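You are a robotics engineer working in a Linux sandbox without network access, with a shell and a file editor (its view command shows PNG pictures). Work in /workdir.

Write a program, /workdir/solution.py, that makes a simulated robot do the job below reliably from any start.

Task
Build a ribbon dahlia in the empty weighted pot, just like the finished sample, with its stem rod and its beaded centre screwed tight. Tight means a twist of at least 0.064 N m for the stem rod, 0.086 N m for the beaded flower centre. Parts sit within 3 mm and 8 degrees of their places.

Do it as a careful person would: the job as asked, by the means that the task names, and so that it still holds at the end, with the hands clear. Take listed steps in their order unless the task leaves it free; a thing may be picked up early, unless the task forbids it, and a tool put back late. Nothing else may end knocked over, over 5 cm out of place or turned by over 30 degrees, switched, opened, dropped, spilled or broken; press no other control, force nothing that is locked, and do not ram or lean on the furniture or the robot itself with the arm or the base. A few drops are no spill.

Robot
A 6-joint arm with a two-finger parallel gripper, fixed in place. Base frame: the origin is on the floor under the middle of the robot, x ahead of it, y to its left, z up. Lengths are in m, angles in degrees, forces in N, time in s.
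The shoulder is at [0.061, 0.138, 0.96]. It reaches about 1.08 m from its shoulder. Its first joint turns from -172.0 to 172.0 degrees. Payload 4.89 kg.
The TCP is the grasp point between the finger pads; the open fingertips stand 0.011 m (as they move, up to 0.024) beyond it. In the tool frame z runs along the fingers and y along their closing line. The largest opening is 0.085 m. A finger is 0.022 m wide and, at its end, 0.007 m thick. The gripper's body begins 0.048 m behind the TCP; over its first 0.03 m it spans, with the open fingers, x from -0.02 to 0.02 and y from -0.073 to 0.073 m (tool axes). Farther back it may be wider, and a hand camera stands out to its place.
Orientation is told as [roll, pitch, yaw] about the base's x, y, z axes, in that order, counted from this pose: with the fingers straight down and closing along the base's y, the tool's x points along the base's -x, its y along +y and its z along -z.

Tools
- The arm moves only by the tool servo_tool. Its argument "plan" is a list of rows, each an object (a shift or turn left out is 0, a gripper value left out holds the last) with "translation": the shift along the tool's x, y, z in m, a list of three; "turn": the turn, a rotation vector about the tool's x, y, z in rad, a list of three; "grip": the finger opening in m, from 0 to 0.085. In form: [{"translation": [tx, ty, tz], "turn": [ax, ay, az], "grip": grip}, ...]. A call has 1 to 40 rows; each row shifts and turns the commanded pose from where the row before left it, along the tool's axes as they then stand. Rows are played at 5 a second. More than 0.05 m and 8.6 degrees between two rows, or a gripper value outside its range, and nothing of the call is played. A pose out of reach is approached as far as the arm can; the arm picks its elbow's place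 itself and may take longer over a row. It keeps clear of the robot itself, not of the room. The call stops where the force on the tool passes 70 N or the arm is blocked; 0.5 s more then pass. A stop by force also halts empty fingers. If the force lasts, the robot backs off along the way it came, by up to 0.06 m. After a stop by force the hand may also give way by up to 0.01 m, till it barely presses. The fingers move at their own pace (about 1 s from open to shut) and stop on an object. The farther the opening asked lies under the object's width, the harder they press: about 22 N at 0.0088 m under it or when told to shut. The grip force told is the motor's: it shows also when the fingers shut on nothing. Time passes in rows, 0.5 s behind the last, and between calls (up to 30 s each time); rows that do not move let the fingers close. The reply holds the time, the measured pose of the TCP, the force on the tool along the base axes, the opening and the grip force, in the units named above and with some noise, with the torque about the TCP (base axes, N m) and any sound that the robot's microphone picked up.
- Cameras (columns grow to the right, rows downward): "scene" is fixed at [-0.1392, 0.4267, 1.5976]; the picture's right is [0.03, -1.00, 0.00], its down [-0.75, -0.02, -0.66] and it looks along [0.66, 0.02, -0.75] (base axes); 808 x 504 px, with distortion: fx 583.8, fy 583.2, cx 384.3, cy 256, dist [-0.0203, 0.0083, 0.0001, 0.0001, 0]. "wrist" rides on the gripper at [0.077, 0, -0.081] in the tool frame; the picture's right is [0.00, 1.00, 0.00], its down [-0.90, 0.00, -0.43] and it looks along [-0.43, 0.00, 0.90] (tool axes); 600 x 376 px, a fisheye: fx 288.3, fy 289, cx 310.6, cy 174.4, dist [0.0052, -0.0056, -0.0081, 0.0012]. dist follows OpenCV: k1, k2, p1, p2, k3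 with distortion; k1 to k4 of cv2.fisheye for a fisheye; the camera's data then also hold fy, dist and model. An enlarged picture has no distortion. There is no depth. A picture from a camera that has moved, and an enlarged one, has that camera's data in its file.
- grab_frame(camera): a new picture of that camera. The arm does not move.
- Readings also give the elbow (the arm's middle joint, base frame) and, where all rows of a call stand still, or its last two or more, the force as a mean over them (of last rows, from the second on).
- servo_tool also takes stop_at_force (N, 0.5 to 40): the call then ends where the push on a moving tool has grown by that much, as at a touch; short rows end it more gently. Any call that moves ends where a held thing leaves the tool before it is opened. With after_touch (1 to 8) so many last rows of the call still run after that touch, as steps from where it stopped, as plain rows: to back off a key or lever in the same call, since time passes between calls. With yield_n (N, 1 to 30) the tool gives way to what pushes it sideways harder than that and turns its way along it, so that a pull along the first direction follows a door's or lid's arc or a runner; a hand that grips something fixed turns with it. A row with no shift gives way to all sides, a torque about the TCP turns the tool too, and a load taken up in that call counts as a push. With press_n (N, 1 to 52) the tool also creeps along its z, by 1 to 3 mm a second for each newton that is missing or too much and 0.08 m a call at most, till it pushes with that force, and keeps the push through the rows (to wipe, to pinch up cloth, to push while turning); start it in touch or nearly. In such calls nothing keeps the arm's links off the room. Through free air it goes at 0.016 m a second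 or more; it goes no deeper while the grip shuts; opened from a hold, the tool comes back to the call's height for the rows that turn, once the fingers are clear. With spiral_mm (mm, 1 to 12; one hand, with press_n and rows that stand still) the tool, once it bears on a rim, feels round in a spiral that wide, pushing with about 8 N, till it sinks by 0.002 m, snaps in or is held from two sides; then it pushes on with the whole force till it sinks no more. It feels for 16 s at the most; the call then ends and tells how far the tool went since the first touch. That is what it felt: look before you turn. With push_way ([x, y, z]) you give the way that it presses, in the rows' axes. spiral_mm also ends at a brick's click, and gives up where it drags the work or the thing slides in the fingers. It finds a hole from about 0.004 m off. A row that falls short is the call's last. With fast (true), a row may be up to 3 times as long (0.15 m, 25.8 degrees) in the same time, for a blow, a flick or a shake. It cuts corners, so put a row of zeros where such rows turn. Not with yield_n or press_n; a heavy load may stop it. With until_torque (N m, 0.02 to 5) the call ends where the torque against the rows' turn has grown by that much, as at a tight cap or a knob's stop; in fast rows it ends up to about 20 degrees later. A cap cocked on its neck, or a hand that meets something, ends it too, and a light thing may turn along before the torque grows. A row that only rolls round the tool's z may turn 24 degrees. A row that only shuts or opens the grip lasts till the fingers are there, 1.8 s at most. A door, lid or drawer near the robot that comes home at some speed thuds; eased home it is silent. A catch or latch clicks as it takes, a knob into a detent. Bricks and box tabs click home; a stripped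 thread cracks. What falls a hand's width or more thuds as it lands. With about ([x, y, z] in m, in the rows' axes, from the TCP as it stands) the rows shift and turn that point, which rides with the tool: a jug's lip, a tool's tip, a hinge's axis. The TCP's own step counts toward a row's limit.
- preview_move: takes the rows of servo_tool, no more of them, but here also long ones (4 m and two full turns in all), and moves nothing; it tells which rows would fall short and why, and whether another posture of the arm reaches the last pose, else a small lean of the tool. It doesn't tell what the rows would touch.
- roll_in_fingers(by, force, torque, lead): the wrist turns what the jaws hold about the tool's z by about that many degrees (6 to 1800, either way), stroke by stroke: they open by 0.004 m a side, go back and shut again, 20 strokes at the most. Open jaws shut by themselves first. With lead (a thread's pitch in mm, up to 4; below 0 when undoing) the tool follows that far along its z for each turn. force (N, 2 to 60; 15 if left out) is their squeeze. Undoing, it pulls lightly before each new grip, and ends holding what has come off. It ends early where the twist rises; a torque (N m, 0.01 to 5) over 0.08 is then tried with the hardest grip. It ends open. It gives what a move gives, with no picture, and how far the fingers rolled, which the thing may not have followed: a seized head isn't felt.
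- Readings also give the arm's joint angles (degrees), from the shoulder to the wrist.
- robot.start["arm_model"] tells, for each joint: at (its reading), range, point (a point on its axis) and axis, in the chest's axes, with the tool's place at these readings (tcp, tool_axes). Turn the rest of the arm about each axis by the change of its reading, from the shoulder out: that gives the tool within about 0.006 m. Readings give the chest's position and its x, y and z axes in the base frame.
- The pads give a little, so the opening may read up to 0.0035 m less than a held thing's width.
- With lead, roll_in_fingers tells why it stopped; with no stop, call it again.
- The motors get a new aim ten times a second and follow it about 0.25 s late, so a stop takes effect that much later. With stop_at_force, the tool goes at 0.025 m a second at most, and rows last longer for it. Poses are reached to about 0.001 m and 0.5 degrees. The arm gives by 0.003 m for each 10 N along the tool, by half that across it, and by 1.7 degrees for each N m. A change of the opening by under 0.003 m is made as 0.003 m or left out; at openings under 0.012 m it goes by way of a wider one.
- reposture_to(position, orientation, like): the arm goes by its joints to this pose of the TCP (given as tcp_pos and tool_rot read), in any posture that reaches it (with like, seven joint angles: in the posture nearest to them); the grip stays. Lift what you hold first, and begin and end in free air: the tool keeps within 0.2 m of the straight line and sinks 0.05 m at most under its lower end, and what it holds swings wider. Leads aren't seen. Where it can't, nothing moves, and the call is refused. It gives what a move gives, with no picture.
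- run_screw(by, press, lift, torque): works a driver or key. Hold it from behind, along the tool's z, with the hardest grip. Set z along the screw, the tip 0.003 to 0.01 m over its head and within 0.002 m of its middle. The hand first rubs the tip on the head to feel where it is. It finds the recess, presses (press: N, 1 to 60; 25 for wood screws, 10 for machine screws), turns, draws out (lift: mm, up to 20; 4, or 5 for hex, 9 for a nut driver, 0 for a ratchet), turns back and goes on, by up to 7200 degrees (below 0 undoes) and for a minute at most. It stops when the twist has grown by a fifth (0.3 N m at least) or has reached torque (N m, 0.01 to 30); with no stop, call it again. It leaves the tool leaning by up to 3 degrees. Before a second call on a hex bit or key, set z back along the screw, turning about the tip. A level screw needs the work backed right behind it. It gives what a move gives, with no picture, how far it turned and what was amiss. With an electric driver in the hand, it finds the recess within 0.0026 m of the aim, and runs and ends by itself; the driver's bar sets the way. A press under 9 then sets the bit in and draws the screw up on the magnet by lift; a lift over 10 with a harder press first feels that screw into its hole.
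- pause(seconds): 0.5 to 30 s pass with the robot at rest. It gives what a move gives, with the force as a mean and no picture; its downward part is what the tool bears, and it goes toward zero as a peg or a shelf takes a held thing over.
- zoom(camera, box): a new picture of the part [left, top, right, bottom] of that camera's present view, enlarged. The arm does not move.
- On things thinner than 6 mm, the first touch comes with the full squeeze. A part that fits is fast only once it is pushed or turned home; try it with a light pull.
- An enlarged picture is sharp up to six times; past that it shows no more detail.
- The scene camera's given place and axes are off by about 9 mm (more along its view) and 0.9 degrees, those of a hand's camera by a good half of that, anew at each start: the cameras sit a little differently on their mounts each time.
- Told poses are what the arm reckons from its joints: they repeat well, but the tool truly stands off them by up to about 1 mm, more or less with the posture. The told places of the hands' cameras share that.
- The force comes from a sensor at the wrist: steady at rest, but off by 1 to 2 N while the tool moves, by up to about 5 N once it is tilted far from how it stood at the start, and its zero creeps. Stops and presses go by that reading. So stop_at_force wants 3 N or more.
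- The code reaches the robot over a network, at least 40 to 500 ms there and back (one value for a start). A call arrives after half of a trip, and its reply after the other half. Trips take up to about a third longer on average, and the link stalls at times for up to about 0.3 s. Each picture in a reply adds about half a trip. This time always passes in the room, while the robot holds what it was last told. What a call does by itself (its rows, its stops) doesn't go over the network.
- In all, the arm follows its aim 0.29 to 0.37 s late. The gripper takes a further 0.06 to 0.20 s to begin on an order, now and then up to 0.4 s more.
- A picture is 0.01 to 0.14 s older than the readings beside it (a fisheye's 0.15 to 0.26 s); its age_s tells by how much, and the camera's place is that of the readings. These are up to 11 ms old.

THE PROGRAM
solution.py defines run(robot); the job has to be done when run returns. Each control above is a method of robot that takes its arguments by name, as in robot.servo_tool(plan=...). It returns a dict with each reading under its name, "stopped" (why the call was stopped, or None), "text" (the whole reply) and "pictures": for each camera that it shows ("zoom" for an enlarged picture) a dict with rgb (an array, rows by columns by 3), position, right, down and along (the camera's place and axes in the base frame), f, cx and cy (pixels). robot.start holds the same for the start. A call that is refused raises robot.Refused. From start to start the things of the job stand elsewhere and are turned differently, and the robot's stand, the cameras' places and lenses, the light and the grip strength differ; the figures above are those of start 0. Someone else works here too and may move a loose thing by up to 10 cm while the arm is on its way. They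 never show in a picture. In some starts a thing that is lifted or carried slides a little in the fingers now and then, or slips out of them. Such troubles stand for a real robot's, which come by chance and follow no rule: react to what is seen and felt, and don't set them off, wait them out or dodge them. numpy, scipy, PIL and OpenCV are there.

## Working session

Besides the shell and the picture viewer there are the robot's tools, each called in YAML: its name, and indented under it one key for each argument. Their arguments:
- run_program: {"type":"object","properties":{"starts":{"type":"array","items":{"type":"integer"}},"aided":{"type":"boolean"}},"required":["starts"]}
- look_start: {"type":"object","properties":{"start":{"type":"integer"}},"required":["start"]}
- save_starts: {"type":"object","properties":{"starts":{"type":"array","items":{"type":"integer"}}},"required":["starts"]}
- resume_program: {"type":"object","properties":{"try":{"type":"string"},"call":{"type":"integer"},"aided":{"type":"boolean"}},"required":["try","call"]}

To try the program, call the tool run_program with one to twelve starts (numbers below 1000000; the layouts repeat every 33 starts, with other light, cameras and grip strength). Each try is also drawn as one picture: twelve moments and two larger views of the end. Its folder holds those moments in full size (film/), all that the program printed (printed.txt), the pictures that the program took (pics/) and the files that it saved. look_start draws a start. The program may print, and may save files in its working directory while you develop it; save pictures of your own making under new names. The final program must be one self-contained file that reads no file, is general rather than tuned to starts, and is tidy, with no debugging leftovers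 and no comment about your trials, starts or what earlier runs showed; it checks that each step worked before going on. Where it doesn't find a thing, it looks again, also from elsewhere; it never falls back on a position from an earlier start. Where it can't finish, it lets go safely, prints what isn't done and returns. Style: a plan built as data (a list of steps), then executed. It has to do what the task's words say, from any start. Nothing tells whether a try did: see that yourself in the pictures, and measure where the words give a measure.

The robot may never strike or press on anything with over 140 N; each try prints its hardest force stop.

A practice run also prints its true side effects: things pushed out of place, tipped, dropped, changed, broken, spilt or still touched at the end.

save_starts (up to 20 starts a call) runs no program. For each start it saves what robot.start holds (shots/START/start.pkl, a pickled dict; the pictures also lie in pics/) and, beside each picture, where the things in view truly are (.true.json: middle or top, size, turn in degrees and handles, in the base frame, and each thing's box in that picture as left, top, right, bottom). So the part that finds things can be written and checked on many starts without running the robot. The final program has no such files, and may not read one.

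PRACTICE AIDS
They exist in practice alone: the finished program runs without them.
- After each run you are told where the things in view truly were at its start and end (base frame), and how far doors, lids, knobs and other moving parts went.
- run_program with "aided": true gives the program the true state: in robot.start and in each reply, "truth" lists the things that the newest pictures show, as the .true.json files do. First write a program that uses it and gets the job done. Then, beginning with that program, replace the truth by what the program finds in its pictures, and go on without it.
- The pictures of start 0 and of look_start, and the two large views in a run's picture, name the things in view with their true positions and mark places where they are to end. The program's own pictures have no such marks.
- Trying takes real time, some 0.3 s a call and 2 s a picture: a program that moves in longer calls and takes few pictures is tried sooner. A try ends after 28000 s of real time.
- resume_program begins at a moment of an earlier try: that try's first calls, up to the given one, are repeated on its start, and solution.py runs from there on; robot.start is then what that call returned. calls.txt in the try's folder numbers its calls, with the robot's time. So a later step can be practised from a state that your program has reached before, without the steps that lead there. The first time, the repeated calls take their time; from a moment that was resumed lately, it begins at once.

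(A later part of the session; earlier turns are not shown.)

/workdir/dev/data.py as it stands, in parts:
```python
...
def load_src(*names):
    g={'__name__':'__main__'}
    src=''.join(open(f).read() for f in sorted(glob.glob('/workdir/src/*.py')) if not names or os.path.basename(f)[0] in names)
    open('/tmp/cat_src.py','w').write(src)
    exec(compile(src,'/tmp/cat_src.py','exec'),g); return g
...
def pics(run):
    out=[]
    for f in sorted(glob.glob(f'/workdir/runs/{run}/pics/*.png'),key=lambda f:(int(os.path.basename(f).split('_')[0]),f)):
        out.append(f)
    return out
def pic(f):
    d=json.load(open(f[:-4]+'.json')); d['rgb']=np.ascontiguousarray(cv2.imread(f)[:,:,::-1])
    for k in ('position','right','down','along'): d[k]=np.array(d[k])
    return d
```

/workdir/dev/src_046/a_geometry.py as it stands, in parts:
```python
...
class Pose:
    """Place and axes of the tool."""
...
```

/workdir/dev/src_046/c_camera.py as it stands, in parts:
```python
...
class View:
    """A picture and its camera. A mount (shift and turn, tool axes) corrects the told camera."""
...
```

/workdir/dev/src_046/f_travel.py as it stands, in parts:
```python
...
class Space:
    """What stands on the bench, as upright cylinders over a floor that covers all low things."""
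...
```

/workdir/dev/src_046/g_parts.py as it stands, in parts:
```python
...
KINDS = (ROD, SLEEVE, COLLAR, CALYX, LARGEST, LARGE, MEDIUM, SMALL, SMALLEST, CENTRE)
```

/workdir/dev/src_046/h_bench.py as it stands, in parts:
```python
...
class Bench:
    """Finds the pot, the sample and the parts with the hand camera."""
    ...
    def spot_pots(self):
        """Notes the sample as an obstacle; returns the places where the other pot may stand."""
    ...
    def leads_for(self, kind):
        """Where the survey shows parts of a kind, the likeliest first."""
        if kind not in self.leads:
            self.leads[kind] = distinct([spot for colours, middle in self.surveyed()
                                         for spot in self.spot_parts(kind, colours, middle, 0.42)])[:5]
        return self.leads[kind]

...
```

View /workdir/view/a.png

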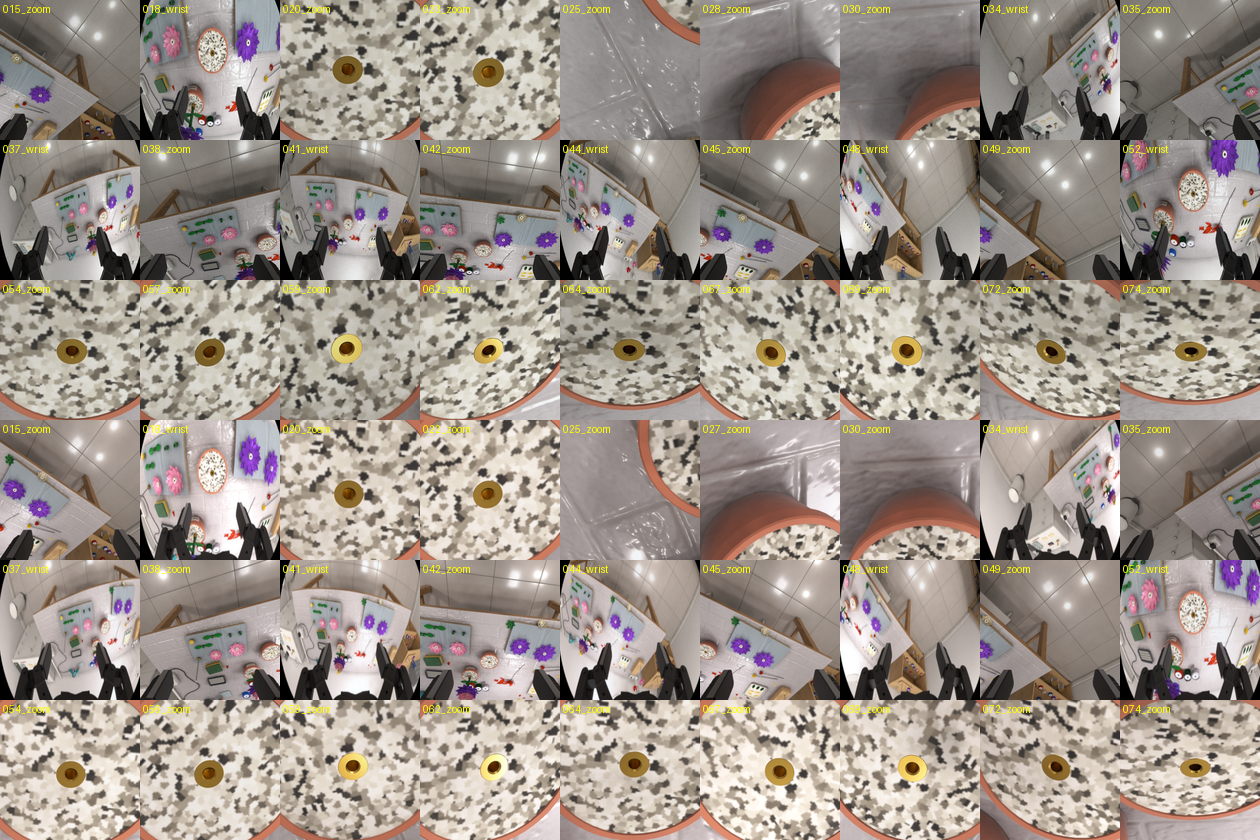

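```bash
cd /workdir/dev && cat > t_mem.py <<'EOF'
from data import *
import resource,time
globals().update(load_src())
rss=lambda:resource.getrusage(resource.RUSAGE_SELF).ru_maxrss//1024
print('rss',rss())
class A: pass
b=Bench.__new__(Bench); b.arm=A(); b.camera=A(); b.camera.mount=np.zeros(6); b.space=Space(b.arm,0.82); b.height=0.76; b.pot=None; b.leads={}
fs=[f for f in pics('046_start500') if 34<=int(os.path.basename(f)[:3])<=49]
b.views=[View(pic(f),Pose(np.zeros(3),np.eye(3))) for f in fs]; print([v.rgb.shape for v in b.views][:2],len(fs))
t=time.process_time(); w=time.time(); pl=b.spot_pots(); print('pots',round(time.process_time()-t,1),round(time.time()-w,1),rss(),pl)
b.pot=pl[0]
for k in KINDS:
    t=time.process_time(); l=b.leads_for(k); print(k.name,round(time.process_time()-t,1),rss(),[np.round(p[:2],3).tolist() for p in l])
EOF
python t_mem.py; uptime; ps aux --sort=-rss | head -5 | cut -c1-150
```

```text
rss 90
[(376, 600, 3), (600, 600, 3)] 10
pots 3.6 3.6 192 [array([0.69076082, 0.73834529, 0.812     ])]
stem rod 2.1 213 [[0.926, 0.384], [0.837, 0.292], [0.524, 0.963], [0.967, 0.454], [0.91, 0.504]]
stem sleeve 2.2 244 [[0.665, 0.47], [0.703, 0.438], [0.797, 0.387], [0.505, 0.639], [0.728, 0.401]]
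leaf collar 2.7 268 [[0.757, 0.367], [0.83, 0.357], [0.491, 0.628], [0.484, 0.653], [0.785, 0.343]]
calyx 2.4 289 [[0.49, 0.638], [0.85, 0.343], [0.772, 0.345], [0.741, 0.384], [0.818, 0.379]]
largest petal ring 3.3 289 [[0.361, 0.917], [0.553, 0.756], [0.301, 0.917], [0.4, 0.865], [0.4, 0.946]]
large petal ring 3.3 311 [[0.554, 0.753], [0.352, 0.907], [0.36, 0.882], [0.303, 0.906], [0.4, 0.865]]
medium petal ring 3.0 340 [[0.745, 0.525], [0.834, 0.497], [0.863, 0.411], [0.842, 0.455], [0.883, 0.432]]
small petal ring 2.7 361 [[0.842, 0.45], [0.833, 0.496], [0.863, 0.411], [0.74, 0.519], [0.881, 0.432]]
smallest petal ring 2.5 376 [[0.394, 0.696]]
beaded centre 2.1 404 [[0.842, 0.291], [0.527, 0.969], [0.924, 0.388], [0.969, 0.457], [0.92, 0.495]]
 13:07:54 up  8:08,  0 users,  load average: 0.39, 0.15, 1.39
USER       PID %CPU %MEM    VSZ   RSS TTY      STAT START   TIME COMMAND
root         1  1.0  0.3  66752 14276 ?        S<Ll 04:59   4:57 /process_api --firecracker-init --addr 0.0.0.0:2024 --max-ws-buffer-size 32768 --bloc
agent    24658  0.0  0.1   7112  4224 ?        R    13:07   0:00 ps aux --sort=-rss
agent      444  0.0  0.0   6196  3640 ?        Ss   04:59   0:00 bash /dev/fd/3
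```

```bash
cd /workdir/dev && python -m cProfile -s tottime t_mem.py 2>&1 | sed -n '14,30p' | cut -c1-140; grep -n "leads" ../src/*.py | cut -c1-170
```

```text
         1021163 function calls (1001995 primitive calls) in 30.970 seconds

   Ordered by: internal time

   ncalls  tottime  percall  cumtime  percall filename:lineno(function)
     1860   18.785    0.010   18.785    0.010 {filter2D}
    13236    3.244    0.000    3.244    0.000 {method 'reduce' of 'numpy.ufunc' objects}
     1230    2.672    0.002    5.608    0.005 cat_src.py:602(mask)
     1230    1.831    0.001    2.423    0.002 cat_src.py:306(pixels)
      110    1.107    0.010   26.789    0.244 cat_src.py:630(spots)
      576    0.270    0.000    0.270    0.000 {inRange}
     5604    0.238    0.000    0.548    0.000 _linalg.py:2623(norm)
     1230    0.236    0.000    0.816    0.001 cat_src.py:326(inside)
      192    0.226    0.001    0.226    0.001 {GaussianBlur}
      576    0.196    0.000    0.196    0.000 {cvtColor}
      220    0.191    0.001    0.191    0.001 {built-in method scipy.ndimage._nd_image.min_or_max_filter1d}
     1230    0.169    0.000    0.169    0.000 {remap}
../src/f_travel.py:109:            raise Trouble("no clear way leads there")
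../src/h_bench.py:40:        self.views, self.leads = [], {}
../src/h_bench.py:106:    def leads_for(self, kind):
../src/h_bench.py:108:        if kind not in self.leads:
../src/h_bench.py:109:            self.leads[kind] = distinct([spot for colours, middle in self.surveyed()
../src/h_bench.py:111:        return self.leads[kind]
../src/h_bench.py:115:        self.leads_for(kind).insert(0, level(point) + self.part_level * UP)
../src/h_bench.py:212:                self.leads = {}
../src/h_bench.py:213:            leads, rejected = self.leads_for(kind), []
../src/h_bench.py:214:            while leads:
../src/h_bench.py:216:                    sighting = self.search_near(kind, leads[0], sides, rejected)
../src/h_bench.py:218:                        leads[0] = level(sighting.placed.top) + self.part_level * UP
../src/h_bench.py:220:                            self.space.put("rod", leads[0], (ROD_RADIUS, 0.0, sighting.placed.top[2]))
../src/h_bench.py:222:                leads.pop(0)
../src/j_job.py:336:        bench.pot, bench.leads = None, {}
../src/j_job.py:341:        for place in bench.leads_for(ROD)[:1]:
../src/j_job.py:345:        bench.leads = {}
../src/j_job.py:347:            bench.leads_for(kind)
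```

```bash
cd /workdir && ls src dev | head -100 && cat src/e_colour.py && cat dev/t_mem.py
```

```text
dev:
base0.py
brief.sh
data.py
h_collect.py
holdstat.py
lay.py
m1.py
mont.py
mounts.pkl
replay.py
res.py
solution_032.py
solution_046.py
spy.py
src_031
src_032
src_046
src_fallen0
sub.py
t_cal.py
t_clip.py
t_cross.py
t_dims.py
t_hold.py
t_lead.py
t_leaf.py
t_lie.py
t_lie2.py
t_map.py
t_mask.py
t_mem.py
t_near.py
t_onpot.py
t_parts.py
t_prof.py
t_sample.py
t_side.py
t_side2.py
t_sight.py
t_spot.py
t_tilt.py
t_up.py
t_yaw.py

src:
a_geometry.py
b_arm.py
c_camera.py
d_outline.py
e_colour.py
f_travel.py
g_parts.py
h_bench.py
i_hand.py
j_job.py
k_plan.py

# --------------------------------------------------------------------------- colours

# Hue from and to, then saturation from and to, in a picture whose grey is balanced.
COLOURS = {"green": (100, 155, 0.22, 1.0), "purple": (250, 295, 0.35, 1.0),
           "pink": (320, 355, 0.2, 0.62), "beige": (37, 60, 0.15, 0.42),
           "yellow": (38, 58, 0.44, 1.0), "clay": (6, 25, 0.25, 0.62),
           "board": (175, 220, 0.07, 0.3), "any": (0, 360, 0.25, 1.0)}
BANDS = 0.001 * np.array([0, 5, 9, 13, 18, 24, 31, 39, 47, 56, 66, 76])
CELL = 0.0015
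# How much brighter than they read the clipped channels of a pale, warm colour may be.
OVEREXPOSURES = np.float32([(1, 1, 1), (1.15, 1, 1), (1.3, 1.22, 1.05)])


def grey_of(rgb):
    """The colour that light grey has in a picture."""
    some = rgb.reshape(-1, 3)[::7].astype(np.float32)
    darkest = some.min(axis=1)
    low, high = np.quantile(darkest, [0.6, 0.9])
    return np.median(some[(darkest >= low) & (darkest <= high)], axis=0)


class ColourMap:
    """Tells which colour a picture shows at places in the room."""

    def __init__(self, view, cast=None):
        self.view, self.masks = view, {}
        self.grey = grey_of(view.rgb)
        if cast is not None:
            self.grey = (cast * self.grey.mean() / cast.mean()).astype(np.float32)

    def mask(self, colour):
        if colour not in self.masks:
            first, last, pale, strong = COLOURS[colour]
            rgb = cv2.GaussianBlur(self.view.rgb.astype(np.float32), (0, 0), 0.8)
            clipped = (rgb > 247) & (rgb[..., :1] > 247) & (rgb.min(axis=2, keepdims=True) < 244)
            masks = [cv2.inRange(cv2.cvtColor(np.where(clipped, gains * rgb, rgb) / self.grey, cv2.COLOR_RGB2HSV),
                                 (first, pale, 0.16), (last, strong, 9.0)) for gains in OVEREXPOSURES]
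            self.masks[colour] = np.any(masks, axis=0).astype(np.float32)
        return self.masks[colour]

    def shows(self, colour, points):
        """For a grid of points: how far each has the colour, and whether it is in the picture."""
        pixels = self.view.pixels(points)
        seen = self.view.inside(pixels).astype(np.float32)
        return sample(self.mask(colour), pixels) * seen, seen

    def bands(self, colour, placed):
        """The colour's share in each ring-shaped band round a thing's axis."""
        first, second = across(placed.axis)
        angle = np.linspace(0, 2 * np.pi, 120, endpoint=False)[:, None]
        radii = np.linspace(BANDS[:-1], BANDS[1:], 9)[1::2].T.reshape(-1, 1, 1)
        mask, seen = self.shows(colour, placed.top + radii * (np.cos(angle) * first + np.sin(angle) * second))
        return mask.reshape(len(BANDS) - 1, -1).sum(axis=1) / (seen.reshape(len(BANDS) - 1, -1).sum(axis=1) + 1)

    def misfit(self, colour, shares, placed):
        """How far the bands round a thing are from having these shares."""
        return float(norm(self.bands(colour, placed)[:len(shares)] - shares) / norm(shares))

    def spots(self, colour, shares, middle, span):
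        """Places on the level of a point, near it, where the bands have about these shares."""
        steps = np.arange(-span, span, CELL)
        grid = middle + np.stack([*np.meshgrid(steps, steps), np.zeros((len(steps),) * 2)], axis=-1)
        mask, seen = self.shows(colour, grid)
        misfit = np.zeros_like(mask)
        for share, inner, outer in zip(shares, BANDS, BANDS[1:]):
            cells = np.arange(-int(outer / CELL), int(outer / CELL) + 1) * CELL
            radius = np.hypot(*np.meshgrid(cells, cells))
            band = ((radius >= inner) & (radius < outer)).astype(np.float32)
            band /= band.sum()
            found = cv2.filter2D(mask, -1, band, borderType=cv2.BORDER_CONSTANT)
            visible = cv2.filter2D(seen, -1, band, borderType=cv2.BORDER_CONSTANT)
            misfit += (found / np.maximum(visible, 0.5) - share) ** 2 + 0.03 * (1 - visible)
        misfit = np.sqrt(np.maximum(misfit, 0)) / norm(shares)
        best = (misfit == ndimage.minimum_filter(misfit, 15)) & (misfit < 0.55)
        return [(float(misfit[cell]), grid[cell]) for cell in zip(*np.nonzero(best))]

from data import *
import resource,time
globals().update(load_src())
rss=lambda:resource.getrusage(resource.RUSAGE_SELF).ru_maxrss//1024
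print('rss',rss())
class A: pass
b=Bench.__new__(Bench); b.arm=A(); b.camera=A(); b.camera.mount=np.zeros(6); b.space=Space(b.arm,0.82); b.height=0.76; b.pot=None; b.leads={}
fs=[f for f in pics('046_start500') if 34<=int(os.path.basename(f)[:3])<=49]
b.views=[View(pic(f),Pose(np.zeros(3),np.eye(3))) for f in fs]; print([v.rgb.shape for v in b.views][:2],len(fs))
t=time.process_time(); w=time.time(); pl=b.spot_pots(); print('pots',round(time.process_time()-t,1),round(time.time()-w,1),rss(),pl)
b.pot=pl[0]
for k in KINDS:
    t=time.process_time(); l=b.leads_for(k); print(k.name,round(time.process_time()-t,1),rss(),[np.round(p[:2],3).tolist() for p in l])
```

```bash
cd /workdir && cat src/h_bench.py
```

```text
# --------------------------------------------------------------------------- finding things

SURVEYS = ((0.63, (-30, -10, 10, 30)), (0.56, (-44, -22, 0, 22, 44)), (0.45, (-90, -60, -30, 0, 30, 60, 90)))
SURVEY_BOX = (170, 0, 450, 280)
# Views of the pot's insert: turn, outward lean, sideways lean, and the insert's place in the tool frame.
MOUNT_VIEWS = ((0, 0, 0, (0, 0, 0.14)), (-55, 0, 0, (0, 0.04, 0.13)), (-110, 0, 0, (0, 0, 0.06)),
               (0, 5, 22, (0, 0, 0.09)), (0, 0, 0, (0, 0, 0.05)), (55, 0, 0, (0, -0.04, 0.13)),
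               (110, 0, 0, (0, 0, 0.06)), (0, 5, -22, (0, 0, 0.09)), (0, 28, 0, (0, 0, 0.09)))
MAY_MOVE, WORK_AREA = 0.12, 0.62
GOOD_SUPPORT = 0.6


@dataclass(frozen=True)
class Sighting:
    """A part on the bench, and the colours round it."""
    placed: Placed
    colours: ColourMap

    @property
    def fallen(self):
        return self.placed.tilt > 70


def distinct(spots):
    """The places of scored spots, the best first, without those that repeat a better one."""
    places = []
    for _, place in sorted(spots, key=lambda spot: spot[0]):
        if all(norm(level(place - other)) > 0.025 for other in places):
            places.append(place)
    return places


class Bench:
    """Finds the pot, the sample and the parts with the hand camera."""

    def __init__(self, robot, arm, camera, space):
        self.arm, self.camera, self.space = arm, camera, space
        self.height, self.pot, self.cast = BENCH_GUESS, None, None
        self.views, self.leads = [], {}
        self.bearing = self.bearing_of_petals([View(picture) for picture in robot.start["pictures"].values()])

    def bearing_of_petals(self, views):
        """Where, seen from the robot, some pictures show purple and pink on the bench."""
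        bearings, radii = np.meshgrid(np.arange(-150, 151, 0.5), np.arange(0.3, 1.1, 0.005))
        grid = level(SHOULDER) + radii[..., None] * np.stack(
            [np.cos(np.radians(bearings)), np.sin(np.radians(bearings)), 0 * bearings], axis=-1)
        grid[..., 2] = self.part_level
        maps = [ColourMap(view) for view in views]
        found = [bearings[sum((colours.shows(colour, grid)[0] for colours in maps), 0 * bearings) > 0.9]
                 for colour in ("purple", "pink")]
        middles = [np.median(some) for some in found if len(some) > 10]
        return float(np.mean(middles)) if middles else heading(self.arm.pose.p)

    @property
    def part_level(self):
        return self.height + BOARD + 0.011

    def survey(self, attempt):
        """Takes pictures of the whole bench; later attempts look from other and more places."""
        radius, offsets = SURVEYS[min(attempt, len(SURVEYS) - 1)]
        if bearing_of(self.arm.pose.p) > self.bearing:
            offsets = offsets[::-1]
        self.views = []
        for offset in offsets:
            bearing = self.bearing + offset
            place = level(SHOULDER) + radius * toward(bearing) + (self.height + 0.47) * UP
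            with suppress(Trouble):
                self.space.travel(Pose(place, facing(bearing, 10)))
            self.views += [self.camera.wide(), self.camera.zoom(SURVEY_BOX)]
        self.cast = np.median([unit(grey_of(view.rgb)) for view in self.views[1::2]], axis=0)

    def surveyed(self):
        """Colour maps of the survey, each with the middle of the bench that it shows."""
        for view in self.views:
            view = View(view.picture, view.tool, self.camera.mount)
            yield ColourMap(view), level(view.eye) + 0.25 * unit(level(view.axes[:, 2]))

    def spot_pots(self):
        """Notes the sample as an obstacle; returns the places where the other pot may stand."""
        top, surveyed = self.height + POT_HEIGHT, list(self.surveyed())
        ours, others = [], []
        for place in distinct([spot for colours, middle in surveyed
                               for spot in colours.spots("clay", POT_SHARES, middle + top * UP, 0.42)]):
            if self.pot is None:
                green = max(colours.bands("green", Placed(place, UP))[:7].mean() for colours, _ in surveyed)
                (ours if green < 0.02 else others).append(place)
            else:
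                (ours if norm(place - self.pot) < MAY_MOVE else others).append(place)
        for place in others[:1]:
            self.space.put("sample", place, (FLOWER_RADIUS + 0.01, 0.0, top + FLOWER_HEIGHT))
        return ours

    def spot_parts(self, kind, colours, middle, span):
        """Scored places in one picture where a part of this kind may lie."""
        rivals = [other for other in KINDS if other.colour == kind.colour]
        spots = []
        for misfit, place in colours.spots(kind.colour, kind.shares, level(middle) + self.part_level * UP, span):
            if (norm(level(place - SHOULDER)) < 1.08 and (self.pot is None or norm(place - self.pot) < WORK_AREA)
                    and not self.space.hides(colours.view.eye, place)):
                fits = {other: colours.misfit(other.colour, other.shares, Placed(place, UP)) for other in rivals}
                board = colours.bands("board", Placed(place, UP))[BANDS[:-1] > 0.7 * kind.radius][:3].mean()
                spots.append((misfit + fits[kind] - min(fits.values()) + max(0.0, 0.2 - 1.5 * board), place))
        return spots

    def leads_for(self, kind):
        """Where the survey shows parts of a kind, the likeliest first."""
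        if kind not in self.leads:
            self.leads[kind] = distinct([spot for colours, middle in self.surveyed()
                                         for spot in self.spot_parts(kind, colours, middle, 0.42)])[:5]
        return self.leads[kind]

    def lost(self, kind, point):
        """Notes that a part fell at a point, so that it is looked for under that point first."""
        self.leads_for(kind).insert(0, level(point) + self.part_level * UP)

    def look_at(self, target, distance, turned=0.0):
        self.space.travel(self.space.best(viewpoints(target, distance, turned), FULL_OPENING), FULL_OPENING)

    def measure_mount(self, place):
        """Finds the pot's insert near a place, and from many sides the camera's true mount."""
        self.look_at(place, 0.14)
        spots = ColourMap(self.camera.wide()).spots("clay", POT_SHARES, place, MAY_MOVE + POT_RADIUS)
        if not spots:
            raise Trouble("the pot is not where it was seen")
        start = insert = distinct(spots)[0]
        outward, sightings, misses = heading(start), [], 0
        for turned, lean, sideways, local in MOUNT_VIEWS:
            poses = [placing(np.array(local), insert, turn(toward(outward), sideways)
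                             @ turn(toward(outward + 90), -lean - more) @ facing(outward + turned))
                     for more in (0, 5, 10, 15, 20)]
            poses = [pose for pose in poses if self.space.fits(pose, FULL_OPENING, room=0.02)]
            if not poses:
                continue
            self.space.travel(poses[0])
            view, guess = self.camera.close_up(insert, 0.035), Placed(insert, UP)
            placed, support = locate([view], INSERT, [guess], 0.022, near_to(guess, 0.02, 0.5))
            if support > GOOD_SUPPORT + 0.05:
                sightings.append((view, view.pixels(placed.top)))
                self.camera.mount, insert, scatter = measured_mount(sightings, start)
            else:
                misses += 1
            if misses > 2:
                break
        if len(sightings) < 6 or scatter > 0.0003:
            self.camera.mount = np.zeros(6)
            raise Trouble("the views of the pot's insert do not agree")
        self.pot, self.height = insert, insert[2] - POT_HEIGHT
        self.space.floor = self.height + LOW_THINGS
        self.space.put("flower", insert, (POT_RADIUS, 0.0, insert[2]))

    def two_views(self, target, distance, points, margin, sides):
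        views = []
        for turned in sides:
            self.look_at(target, distance, turned)
            views.append(self.camera.close_up(points, margin))
        return views

    def inspect(self, kind, place, colours, sides):
        """The exact place and axis of a part of this kind at a spot, or None."""
        top = place + (kind.height - 0.011) * UP
        if kind is ROD:
            views = self.two_views(top, 0.06, [top, place], 0.022, sides)
            guesses = [Placed(top, UP)]
        else:
            views = self.two_views(place, 0.085, place, 0.03, sides)
            guesses = [Placed(top, axis) for axis in axes_round(UP, 66, 11)
                       if kind.shape.sides or all(angle_between(axis, view.eye - top) < 68 for view in views)]
            guesses.append(Placed(top - BOARD * UP, UP))
        placed, support = locate(views, kind.shape, guesses, 0.02)
        if kind.on_side and (support < GOOD_SUPPORT or placed.tilt > 20):
            guesses = [Placed(place + 0.011 * toward(way) - lower * UP, toward(way))
                       for way, lower in product(range(0, 360, 12), (0.0, BOARD))]
            lying, fit = locate(views, kind.on_side, guesses, 0.02)
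            if fit > GOOD_SUPPORT - 0.05 and abs(lying.tilt - 90) < 20 and 0 < lying.top[2] - self.height < 0.05:
                return lying
            if kind is CENTRE:  # a ball cannot rest half over
                return None
        if support < GOOD_SUPPORT or not 0.008 < placed.top[2] - self.height < kind.height + 0.045:
            return None
        if kind is not ROD:
            plane = Placed(placed.below(0.003), placed.axis)
            fits = {other: colours.misfit(other.colour, other.shares, plane)
                    for other in KINDS if other.colour == kind.colour}
            if fits[kind] > min(0.55, min(fits.values()) + 0.05):
                return None
        return Placed(placed.top, UP) if placed.tilt < {ROD: 1.5, CENTRE: 7.0}.get(kind, 4.0) else placed

    def search_near(self, kind, lead, sides, rejected):
        """A sighting of a part of this kind at a place or as far from it as it may have moved, or None."""
        for _ in range(2):
            self.look_at(lead + (0.173 if kind is ROD else 0.0) * UP, 0.06 if kind is ROD else 0.085, sides[0])
            colours = ColourMap(self.camera.wide(), self.cast)
            places = distinct([(misfit + norm(place - lead), place)
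                               for misfit, place in self.spot_parts(kind, colours, lead, MAY_MOVE + kind.radius)
                               if all(norm(place - other) > 0.015 for other in rejected)])
            if not places:
                break
            placed = self.inspect(kind, places[0], colours, sides)
            if placed:
                return Sighting(placed, colours)
            rejected.append(places[0])
        return None

    def find(self, kind, attempt):
        """Looks for a part where it was last seen, then round there, then over the whole bench."""
        sides = ((-35, 35), (-55, 10), (-10, 55))[attempt % 3]
        for surveys in range(len(SURVEYS) + 1):
            if surveys:
                self.arm.grip(FULL_OPENING)
                self.survey(surveys - 1)
                self.leads = {}
            leads, rejected = self.leads_for(kind), []
            while leads:
                with suppress(Trouble):
                    sighting = self.search_near(kind, leads[0], sides, rejected)
                    if sighting:
                        leads[0] = level(sighting.placed.top) + self.part_level * UP
                        if kind is ROD:
                            self.space.put("rod", leads[0], (ROD_RADIUS, 0.0, sighting.placed.top[2]))
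                        return sighting
                leads.pop(0)
        raise Trouble(f"no {kind.name} is to be seen")
```

```bash
cd /workdir && cat src/j_job.py src/k_plan.py
```

```text
# --------------------------------------------------------------------------- the job

HOVER = 0.015       # a part's lower end waits this far over what it goes on
MAX_SLIDE = 0.072   # how far a part may slide down the rod by itself
SNUG = 0.05         # N m; a twist above this means that a thread has reached its seat
BODY_STEPS = ((PALM, 0.0255), (0.08, 0.06))  # how far behind the TCP the hand widens, and the rod's room there
HOPS = [np.zeros(3)] + [radius * toward(bearing) for radius, bearings in
                        ((0.0024, range(0, 360, 60)), (0.0042, range(30, 360, 60))) for bearing in bearings]


def leaves_of(colours, collar):
    """The way that a collar's leaves point: where their outline holds the most green."""
    along, side = (grid.reshape(-1, 1, 1) for grid in np.meshgrid(np.linspace(-0.95, 0.95, 24), np.linspace(-1, 1, 7)))
    out, aside = 0.008 * np.sign(along) + 0.044 * along, 0.011 * side * np.abs(np.sin(np.pi * along)) ** 0.7
    first, second = across(collar.axis)
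    angle = np.radians(np.arange(180))[:, None]
    ways = np.cos(angle) * first + np.sin(angle) * second
    green, _ = colours.shows(COLLAR.colour, collar.below(0.006) + out * ways + aside * np.cross(collar.axis, ways))
    return ways[np.argmax(ndimage.gaussian_filter1d(green.sum(axis=0), 3, mode="wrap"))]


class Builder:
    """The steps of the job. Each checks its result and raises Trouble where that is wrong."""

    def __init__(self, robot):
        self.arm = Arm(robot)
        self.camera = HandCamera(robot, self.arm)
        self.space = Space(self.arm, BENCH_GUESS + LOW_THINGS)
        self.bench = Bench(robot, self.arm, self.camera, self.space)
        self.hand = Hand(self.arm, self.camera, self.space, self.bench)
        self.attempt = 0
        self.stack = []          # the kinds that are on the pot, from the rod upward
        self.released = False    # whether a part was let go on the rod and is still to be checked
        self.leaves = None       # the bearing that the next collar's leaves are to have
        self.held_leaves = None  # the way that a held collar's leaves point, in the tool's axes
        self.wound = 0.0         # how far the newest screwed part has been turned

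    # ----- where things are on the pot

    @property
    def tip(self):
        return self.bench.pot + ROD_STANDS * UP

    @property
    def seat(self):
        """The top of the highest part on the rod."""
        return self.tip + (sum(kind.height for kind in self.stack[1:]) - FOOT_DEPTH) * UP

    def screwed(self, kind):
        """Where the rod or the centre stands, as far as it has been screwed down."""
        rest = max(0.0, THREAD - PITCH * self.wound / 360)
        return Placed(self.tip + (rest + (0.0 if kind is not CENTRE else CENTRE.height - 0.009)) * UP, UP)

    def note_flower(self, middle=None):
        """Takes the pot to stand under a point, and keeps the arm clear of what is on it."""
        if middle is not None:
            self.bench.pot = level(middle) + self.bench.pot[2] * UP
        cylinders, bottom = [(POT_RADIUS, 0.0, self.bench.pot[2])], self.tip[2] - FOOT_DEPTH
        for kind in self.stack:
            if kind is ROD:
                cylinders.append((ROD_RADIUS, 0.0, self.tip[2] + THREAD))
            else:
                cylinders.append((kind.radius, bottom, bottom + max(kind.height + THREAD, 0.024)))
                bottom += kind.height
        self.space.put("flower", self.bench.pot, *cylinders)

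    def see_on_pot(self, kind, top):
        """Looks from two sides at a part on the pot; returns how far over its place it sits."""
        target = self.tip + max(0.0, top[2] - self.tip[2]) * UP
        points, guess = [top, top - kind.height * UP], Placed(top, UP)
        for sides in ((-35, 35), (-75, 75)):
            views = self.bench.two_views(target, 0.05, points, 0.018, sides)
            placed, support = locate(views, kind.on_pot, [guess], 0.01, near_to(guess, 0.01, 0.3))
            if support > GOOD_SUPPORT - (0.2 if kind in (ROD, CENTRE) else 0.0):
                self.note_flower(placed.top)
                return placed.top[2] - top[2]
        raise PotMoved(f"the {kind.name} is not to be seen in its place")

    def see_leaves(self):
        """The bearing of the leaves of a collar that is the highest part on the rod."""
        return bearing_of(leaves_of(ColourMap(self.camera.wide(), self.bench.cast), Placed(self.seat, UP)))

    # ----- bringing a part to the pot

    def mouth(self, kind):
        """Where a part's lower end meets what it goes on."""
        return self.bench.pot if kind is ROD else self.tip

    def way_down(self, kind, held):
        """How far under its mouth a part's lower end is lowered in the fingers."""
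        if kind in (ROD, CENTRE):
            return 0.007
        depth = self.tip[2] - self.seat[2] - 0.009
        for behind, half_width in BODY_STEPS:
            room = (held.top[2] + behind) / -held.axis[2]
            if held.below(-room)[0] > -half_width:
                depth = min(depth, kind.height + room - 0.007)
        return max(kind.height, depth)

    def yaws(self, kind, held, leaves=None, spare=0.0):
        """The yaws at which the hand can lower a part into its place, the best first."""
        mouth, outward = self.mouth(kind), heading(self.bench.pot)
        if leaves is not None:
            wanted = self.leaves - bearing_of(uprighting(held.axis, 0.0) @ leaves)
            yaws = sorted((outward + wrap(wanted + half - outward) for half in (0, 180)),
                          key=lambda yaw: abs(yaw - outward))
        elif kind in (ROD, CENTRE):
            yaws = outward + np.arange(140, -141, -10)
        else:
            yaws = outward + np.array(sorted(range(-150, 151, 15), key=abs))
        for yaw in yaws:
            ends = [self.hand.pose_for(mouth + rise * UP, yaw, kind, held)
                    for rise in (HOVER + 0.004, -self.way_down(kind, held))]
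            if all(self.space.fits(pose, kind.opening, ("flower",), 0.012, spare) for pose in ends):
                yield yaw

    def find_standing(self, kind):
        """Finds a part, and stands it up where it has fallen over."""
        for _ in range(4):
            sighting = self.bench.find(kind, self.attempt)
            if not sighting.fallen:
                return sighting
            self.hand.stand_up(kind, sighting)
        raise Trouble(f"the {kind.name} does not stay upright")

    def fetch(self, kind):
        """Finds a part and takes it up, unless the fingers hold it already."""
        if self.hand.kind and self.hand.origin.fallen:
            self.hand.put_back()
        if self.hand.kind is kind:
            return
        sighting = self.find_standing(kind)
        leaves = None
        if kind is COLLAR:
            leaves = leaves_of(sighting.colours, sighting.placed)
            if COLLAR not in self.stack:
                self.leaves = bearing_of(leaves)

        def usable(held, pose):
            if kind in (ROD, CENTRE):
                return len(list(islice(self.yaws(kind, held, spare=0.006), 9))) == 9
            slide = self.tip[2] - self.seat[2] - self.way_down(kind, held)
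            return ((slide < MAX_SLIDE or self.attempt > 1)
                    and any(True for _ in self.yaws(kind, held, None if leaves is None else leaves @ pose.R, 0.006)))

        pose, lean = self.hand.choose_grasp(kind, sighting, usable, self.attempt)
        self.hand.take(kind, sighting, pose, max(0.0015, kind.overlap(lean) - 0.004))
        self.held_leaves = None if leaves is None else leaves @ self.hand.gripped.R
        self.hand.lift()

    def sight_mouth(self, yaw):
        """Holds the part beside the pot, and measures where the pot stands now."""
        kind, hand = self.hand.kind, self.hand
        mouth = self.mouth(kind)
        if kind is ROD:
            shape, points = INSERT, [mouth]
        else:
            base = FOOT_RADIUS if self.stack[-1] is ROD else self.stack[-1].shape.rims[0][0]
            shape, points = stem(mouth[2] - self.seat[2], base), [mouth, self.seat]

        def belief(placed):
            return np.concatenate([(placed.top - mouth) / [0.005, 0.005, 0.00002],
                                   (placed.axis - UP) / np.radians(0.05)])

        near_side = np.sign(toward(yaw + 90) @ (self.arm.pose.p - mouth)) or 1.0
        for first in (near_side, -near_side):
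            poses = []
            for side, lean in product((first, -first), (0, 5, 10, 15, 20)):
                bottom = mouth + side * (1.3 * kind.radius + 0.035) * toward(yaw + 90) + 0.025 * UP
                R = turn(toward(heading(mouth) + 90), -lean) @ uprighting(hand.held.axis, yaw)
                poses.append(placing(hand.held.below(kind.height), bottom, R))
            self.space.travel(self.space.best(poses, self.arm.width, room=0.01))
            placed, support = locate([self.camera.close_up(points, 0.018)], shape, [Placed(mouth, UP)], 0.01, belief)
            if support > GOOD_SUPPORT - 0.18:
                return self.note_flower(placed.top)
        raise PotMoved("the pot is not where it was")

    def line_up(self):
        """Holds the part's lower end just over its mouth, going by how it sits in the fingers."""
        hand, arm, kind = self.hand, self.arm, self.hand.kind
        yaw = next(self.yaws(kind, hand.held, self.held_leaves), None)
        if yaw is None:
            hand.put_back()
            raise Trouble(f"the arm cannot hold the {kind.name} over the pot in this grip")
        self.sight_mouth(yaw)
        over = self.mouth(kind) + HOVER * UP
        self.space.travel(hand.pose_for(over, yaw))
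        for _ in range(3):
            moved = hand.check_hold()
            arm.settle(hand.pose_for(over, yaw), hand.held.below(kind.height))
            if moved < 0.003:
                break

    def depth(self):
        """How far under its mouth the held part's lower end is."""
        kind = self.hand.kind
        return self.mouth(kind)[2] - self.arm.pose.to_world(self.hand.held.below(kind.height))[2]

    def at_depth(self, depth):
        return self.arm.aim.shifted((self.arm.pose.p[2] - self.arm.aim.p[2] + self.depth() - depth) * UP)

    def press(self, free, force, most):
        """Presses the gripped part down with about this force; returns how far the hand went for it."""
        arm, sunk = self.arm, 0.0
        while sunk < most:
            missing = force - arm.load_since(free, self.bench.pot)[0]
            if missing < 1.0:
                break
            step = float(np.clip(0.0003 * missing, 0.001, 0.003))
            arm.move(arm.aim.shifted(-step * UP))
            sunk += step
        return sunk

    def side_push(self, free):
        return level(self.arm.pose.R @ (self.arm.wrench - free)[0])

    def ease(self, free):
        """Gives way to the rod, a millimetre at a time, until it no longer pushes the held part aside."""
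        arm, before = self.arm, np.zeros(3)
        for _ in range(5):
            arm.feel()
            aside = self.side_push(free)
            if norm(aside) < 0.7 or aside @ before < 0:
                break
            arm.move(arm.aim.shifted(0.001 * unit(aside)))
            before = aside

    def feel_for_rod(self, free):
        """Presses the held part on the rod's tip, a little aside each time; tells whether it went on."""
        arm, hand = self.arm, self.hand
        over, hops = self.at_depth(-0.003), list(HOPS)
        for _ in range(7):
            hop = hops.pop(0)
            if hop.any():
                arm.move(self.at_depth(-0.003))
                arm.settle(over.shifted(hop), hand.held.below(hand.kind.height))
            if arm.follow(line(arm.aim, self.at_depth(0.009), step=0.005), touch=4.0):
                for _ in range(2):
                    self.press(free, 8.0, 0.009 - self.depth())
                    arm.feel()
            if self.depth() > 0.006:
                return True
            aside = self.side_push(free)
            hint = 0.001 * aside / max(norm(aside), 1.0)
            hops.sort(key=lambda other: norm(other - hint))
        return False

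    def withdraw(self):
        """Rises straight up until the fingers and what they hold are over the flower."""
        arm = self.arm
        lowest = arm.aim.to_world(np.vstack([self.space.load, [0, 0, 0.03]]))[:, 2].min()
        top = self.screwed(CENTRE).top[2] if CENTRE in self.stack else self.mouth(self.hand.kind)[2]
        if lowest < top + 0.01:
            arm.move(arm.aim.shifted((top + 0.012 - lowest) * UP), step=0.02)

    # ----- turning

    def turn_held(self, free, angle):
        """Turns the gripped part clockwise about the pot's axis; returns the twist against that."""
        self.arm.follow(arc(self.arm.aim, self.bench.pot, -angle))
        self.wound += angle
        return self.arm.load_since(free, self.bench.pot)[1]

    def swing_to(self, yaw):
        """Turns the open hand round the pot's axis."""
        self.arm.follow(arc(self.arm.aim, self.bench.pot, yaw - lean_and_yaw(self.arm.aim)[1]))

    def holds_fast(self, free):
        """Eases the push on the gripped part, and tries it with a light pull."""
        arm = self.arm
        for _ in range(8):
            arm.move(arm.aim.shifted(0.001 * UP))
            if arm.load_since(free, self.bench.pot)[0] < -3.0:
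                arm.feel()
                if arm.load_since(free, self.bench.pot)[0] < -2.0:
                    arm.move(arm.aim.shifted(-0.001 * UP))
                    return True
        return False

    def sweep(self, kind, leans, widest):
        """The lean, first yaw and angle of the longest turning stroke round a part on the pot."""
        placed, outward, strokes = self.screwed(kind), heading(self.bench.pot), []
        for lean in leans:
            free = [self.space.fits(kind.grasp(placed, outward + turned, lean), kind.opening, but=("flower",),
                                    room=0.015) for turned in range(-widest, widest + 1, 10)]
            for run, in ndimage.find_objects(ndimage.label(free)[0]):
                strokes.append((lean, outward - widest + 10 * (run.stop - 1), 10 * (run.stop - run.start - 1)))
        lean, yaw, angle = max(strokes, key=lambda stroke: stroke[2] - 2 * stroke[0], default=(0, 0, 0))
        if angle < 20:
            raise Trouble(f"the arm cannot turn the {kind.name}")
        return lean, yaw, angle

    def screw(self, kind, leans, widest, push, stroke, most):
        """Grips a part on the pot for one stroke after another; tells whether a stroke called it done."""
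        arm = self.arm
        lean, yaw, angle = self.sweep(kind, leans, widest)
        middle = kind.grasp(self.screwed(kind), yaw - angle / 2, lean)
        self.space.travel(middle.backed(0.055), kind.opening)
        if arm.probe(middle) > 0.003:
            raise Trouble(f"the fingers met something before they were round the {kind.name}")
        done = False
        for _ in range(int(np.ceil(most / angle))):
            self.swing_to(yaw)
            arm.settle(kind.grasp(self.screwed(kind), yaw, lean))
            free = arm.feel()
            arm.grip(0.0)
            if not kind.widths[0] <= arm.width <= kind.widths[1]:
                arm.grip(kind.opening)
                raise Trouble(f"the fingers did not close on the {kind.name}")
            sunk = self.press(free, push, 0.008)
            done = stroke(free, angle)
            arm.follow([arm.aim.shifted(sunk * UP), kind.opening])
            if done:
                break
        self.swing_to(yaw - angle / 2)
        arm.move(arm.aim.backed(0.055), step=0.02)
        return done

    def nudge_leaf(self, bearing):
        """Narrows the fingers round a leaf of the highest collar, which turns it to their bearing."""
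        arm, depth = self.arm, 0.07
        poses = [placing([0, 0, fingertip(LEAF_WIDTH)], self.seat - LEAF_OUT * toward(yaw) - 0.011 * UP,
                         facing(yaw, lean)) for lean in (15, 20, 25) for yaw in (bearing, bearing + 180)]
        above = self.space.best([pose.backed(depth) for pose in poses
                                 if self.space.fits(pose, LEAF_ROOM, ("flower",), 0.012)], LEAF_ROOM)
        self.space.travel(above, LEAF_ROOM)
        if arm.probe(above.backed(-depth)) < 0.001:
            arm.follow([LEAF_WIDTH, LEAF_ROOM])
        arm.move(above, step=0.02)

    # ----- the steps

    def find_pot(self):
        bench = self.bench
        bench.pot, bench.leads = None, {}
        bench.survey(self.attempt)
        places = bench.spot_pots()
        if not places:
            raise Trouble("no empty pot is to be seen")
        for place in bench.leads_for(ROD)[:1]:
            self.space.put("rod", place, (0.03, 0.0, bench.height + BOARD + ROD_STANDS))
        bench.measure_mount(places[0])
        bench.spot_pots()
        bench.leads = {}
        for kind in KINDS:
            bench.leads_for(kind)

    def start_thread(self, kind):
        """Sets the rod or the centre on its thread, and turns it until a light pull shows it fast."""
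        arm, hand = self.arm, self.hand
        self.fetch(kind)
        for _ in range(3):
            self.line_up()
            first, angle = lean_and_yaw(arm.aim)[1], 10 * (len(list(self.yaws(kind, hand.held))) - 1)
            free, self.wound = arm.feel(), 0.0
            if arm.probe(self.at_depth(self.way_down(kind, hand.held))):
                with suppress(Trouble):
                    self.press(free, 6.0, 0.006)
                    self.turn_held(free, angle)
                if self.holds_fast(free):
                    hand.let_go()
                    self.stack.append(kind)
                    self.note_flower()
                    self.swing_to(first - angle / 2)
                    arm.move(arm.aim.backed(0.055), step=0.02)
                    return
            self.withdraw()
        raise Trouble(f"the thread of the {kind.name} does not take")

    def screw_down(self, kind, short):
        """Turns the rod or the centre to within some angle of its seat."""
        def stroke(free, angle):
            self.turn_held(free, min(angle, FULL_TURNS - short - self.wound))
            return self.wound > FULL_TURNS - short - 1

        self.see_on_pot(kind, self.screwed(kind).top)
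        self.screw(kind, (0, 5, 10, 15, 20), 140, 5.0, stroke, FULL_TURNS - short - self.wound)
        high = self.see_on_pot(kind, self.screwed(kind).top)
        if high > 0.0025:
            self.wound = min(self.wound, FULL_TURNS) - 360 * (high - 0.001) / PITCH
            raise Trouble(f"the {kind.name} still stands {1000 * high:.1f} mm high")

    def tighten(self, kind, torque):
        """Turns the rod or the centre by small steps until it resists with a torque, or steadily with nearly that."""
        def stroke(free, angle):
            twists = [0.0] * 8
            while angle > 0:
                piece = min(angle, 3.0 if twists[-1] > SNUG else 8.0)
                twists.append(self.turn_held(free, piece))
                angle -= piece
                if min(twists[-2:]) >= torque or np.mean(twists[-8:]) >= 0.85 * torque:
                    return True
            return False

        if self.attempt:
            self.see_on_pot(kind, self.screwed(kind).top)
        grip, leans, widest = (ROD_BY_FOOT, (35,), 60) if kind is ROD else (kind, (0, 5, 10, 15, 20), 140)
        if not self.screw(grip, leans, widest, 11.0, stroke, 500):
            raise Trouble(f"the {kind.name} does not come tight")

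    def thread_on(self, kind):
        """Lowers a part down the rod as far as the hand can, and lets it go."""
        self.fetch(kind)
        self.line_up()
        free = self.arm.feel()
        if not self.feel_for_rod(free):
            raise Trouble(f"the {kind.name} does not go on the rod")
        wanted = self.way_down(kind, self.hand.held)
        for _ in range(3):
            self.ease(free)
            if self.arm.probe(self.at_depth(wanted), touch=7.0) < 0.003:
                break
        if self.depth() < min(wanted - 0.007, kind.height):
            raise Trouble(f"the {kind.name} sticks on the rod")
        self.ease(free)
        self.hand.let_go()
        self.released = True
        self.withdraw()

    def slide_on(self, kind):
        """Threads a part on the rod, and looks that it has slid to its seat."""
        if not self.released:
            self.thread_on(kind)
        try:
            high = self.see_on_pot(kind, self.seat + kind.height * UP)
        except PotMoved:
            under = self.stack[-1]
            high = self.see_on_pot(under, self.tip if under is ROD else self.seat) - kind.height
        self.released = high > 0.003
        if high > 0.003:
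            raise Trouble(f"the {kind.name} sits {1000 * high:.1f} mm over its place")
        if high < -0.003:
            self.bench.lost(kind, self.bench.pot)
            raise Trouble(f"the {kind.name} is not on the rod")
        self.stack.append(kind)
        self.note_flower()
        if kind is COLLAR and self.stack.count(COLLAR) == 1:
            self.leaves = self.see_leaves() + 90

    def cross_leaves(self):
        """Turns the upper collar until its leaves cross the lower ones."""
        if self.attempt:
            self.see_on_pot(COLLAR, self.seat)
        for _ in range(5):
            off = wrap(self.see_leaves() - self.leaves, 180)
            if abs(off) <= 5:
                return
            self.nudge_leaf(self.leaves + off - np.clip(off, -20, 20))
        raise Trouble("the upper leaves do not come to cross the lower ones")

    def finish(self):
        high = self.see_on_pot(CENTRE, self.screwed(CENTRE).top)
        self.space.travel(self.space.raised(self.arm.aim, self.tip[2] + 0.12, 0.2))
        if abs(high) > 0.003:
            raise Trouble(f"the {CENTRE.name} sits {1000 * high:.1f} mm off its place")

    def recover(self, trouble):
        """Gets ready for another attempt."""
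        arm, hand, bench = self.arm, self.hand, self.bench
        arm.feel(1)
        if not hand.kind and arm.opening == 0.0:
            arm.follow([min(FULL_OPENING, arm.width + 0.01), *line(arm.aim, arm.aim.backed(0.055), step=0.02)])
        at_pot = bench.pot is not None and norm(level(arm.pose.p - bench.pot)) < 0.04
        if hand.kind and hand.is_empty():
            if at_pot and hand.kind not in (ROD, CENTRE):
                self.released = True
            else:
                bench.lost(hand.kind, arm.pose.to_world(hand.held.top))
            hand.let_go()
        if at_pot:
            self.withdraw()
        if isinstance(trouble, PotMoved):
            arm.move(self.space.raised(arm.aim, self.tip[2] + 0.1))
            bench.survey(self.attempt)
            for place in bench.spot_pots()[:1]:
                if norm(place - bench.pot) > 0.008:
                    self.note_flower(place)

    def give_up(self):
        """Puts back what the fingers hold, and takes the hand clear."""
        if self.hand.kind:
            with suppress(Trouble):
                self.hand.put_back()
        with suppress(Trouble):
            self.space.travel(self.space.raised(self.arm.aim, self.bench.height + 0.35, 0.1))


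# --------------------------------------------------------------------------- the plan

@dataclass(frozen=True)
class Step:
    name: str
    action: object
    details: tuple = ()
    vital: bool = True  # whether the later steps depend on it


def sliding(*kinds):
    return [Step(f"slide the {kind.name} on the rod", Builder.slide_on, (kind,)) for kind in kinds]


ATTEMPTS = 5
PLAN = [
    Step("find the empty pot", Builder.find_pot),
    Step("stand the stem rod in the pot", Builder.start_thread, (ROD,)),
    Step("screw the stem rod down", Builder.screw_down, (ROD, 60.0)),
    Step("tighten the stem rod", Builder.tighten, (ROD, 0.13)),
    *sliding(SLEEVE, COLLAR, SLEEVE, COLLAR),
    Step("cross the leaves", Builder.cross_leaves, vital=False),
    *sliding(CALYX, LARGEST, LARGE, MEDIUM, SMALL, SMALLEST),
    Step("set the beaded centre on the rod", Builder.start_thread, (CENTRE,)),
    Step("screw the beaded centre down", Builder.screw_down, (CENTRE, 100.0)),
    Step("tighten the beaded centre", Builder.tighten, (CENTRE, 0.15)),
    Step("look the flower over and clear the hand", Builder.finish),
]


def carried_out(builder, step):
    """Tries a step a few times; tells whether it worked."""
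    for builder.attempt in range(ATTEMPTS):
        try:
            step.action(builder, *step.details)
            return True
        except Trouble as trouble:
            print(f"{step.name}: {trouble}")
            with suppress(Trouble):
                builder.recover(trouble)
    return False


def run(robot):
    builder, undone = Builder(robot), []
    for number, step in enumerate(PLAN):
        if not carried_out(builder, step):
            undone += PLAN[number:] if step.vital else [step]
            if step.vital:
                builder.give_up()
                break
    print("Not done: " + "; ".join(step.name for step in undone) if undone else "The dahlia is built.")
```

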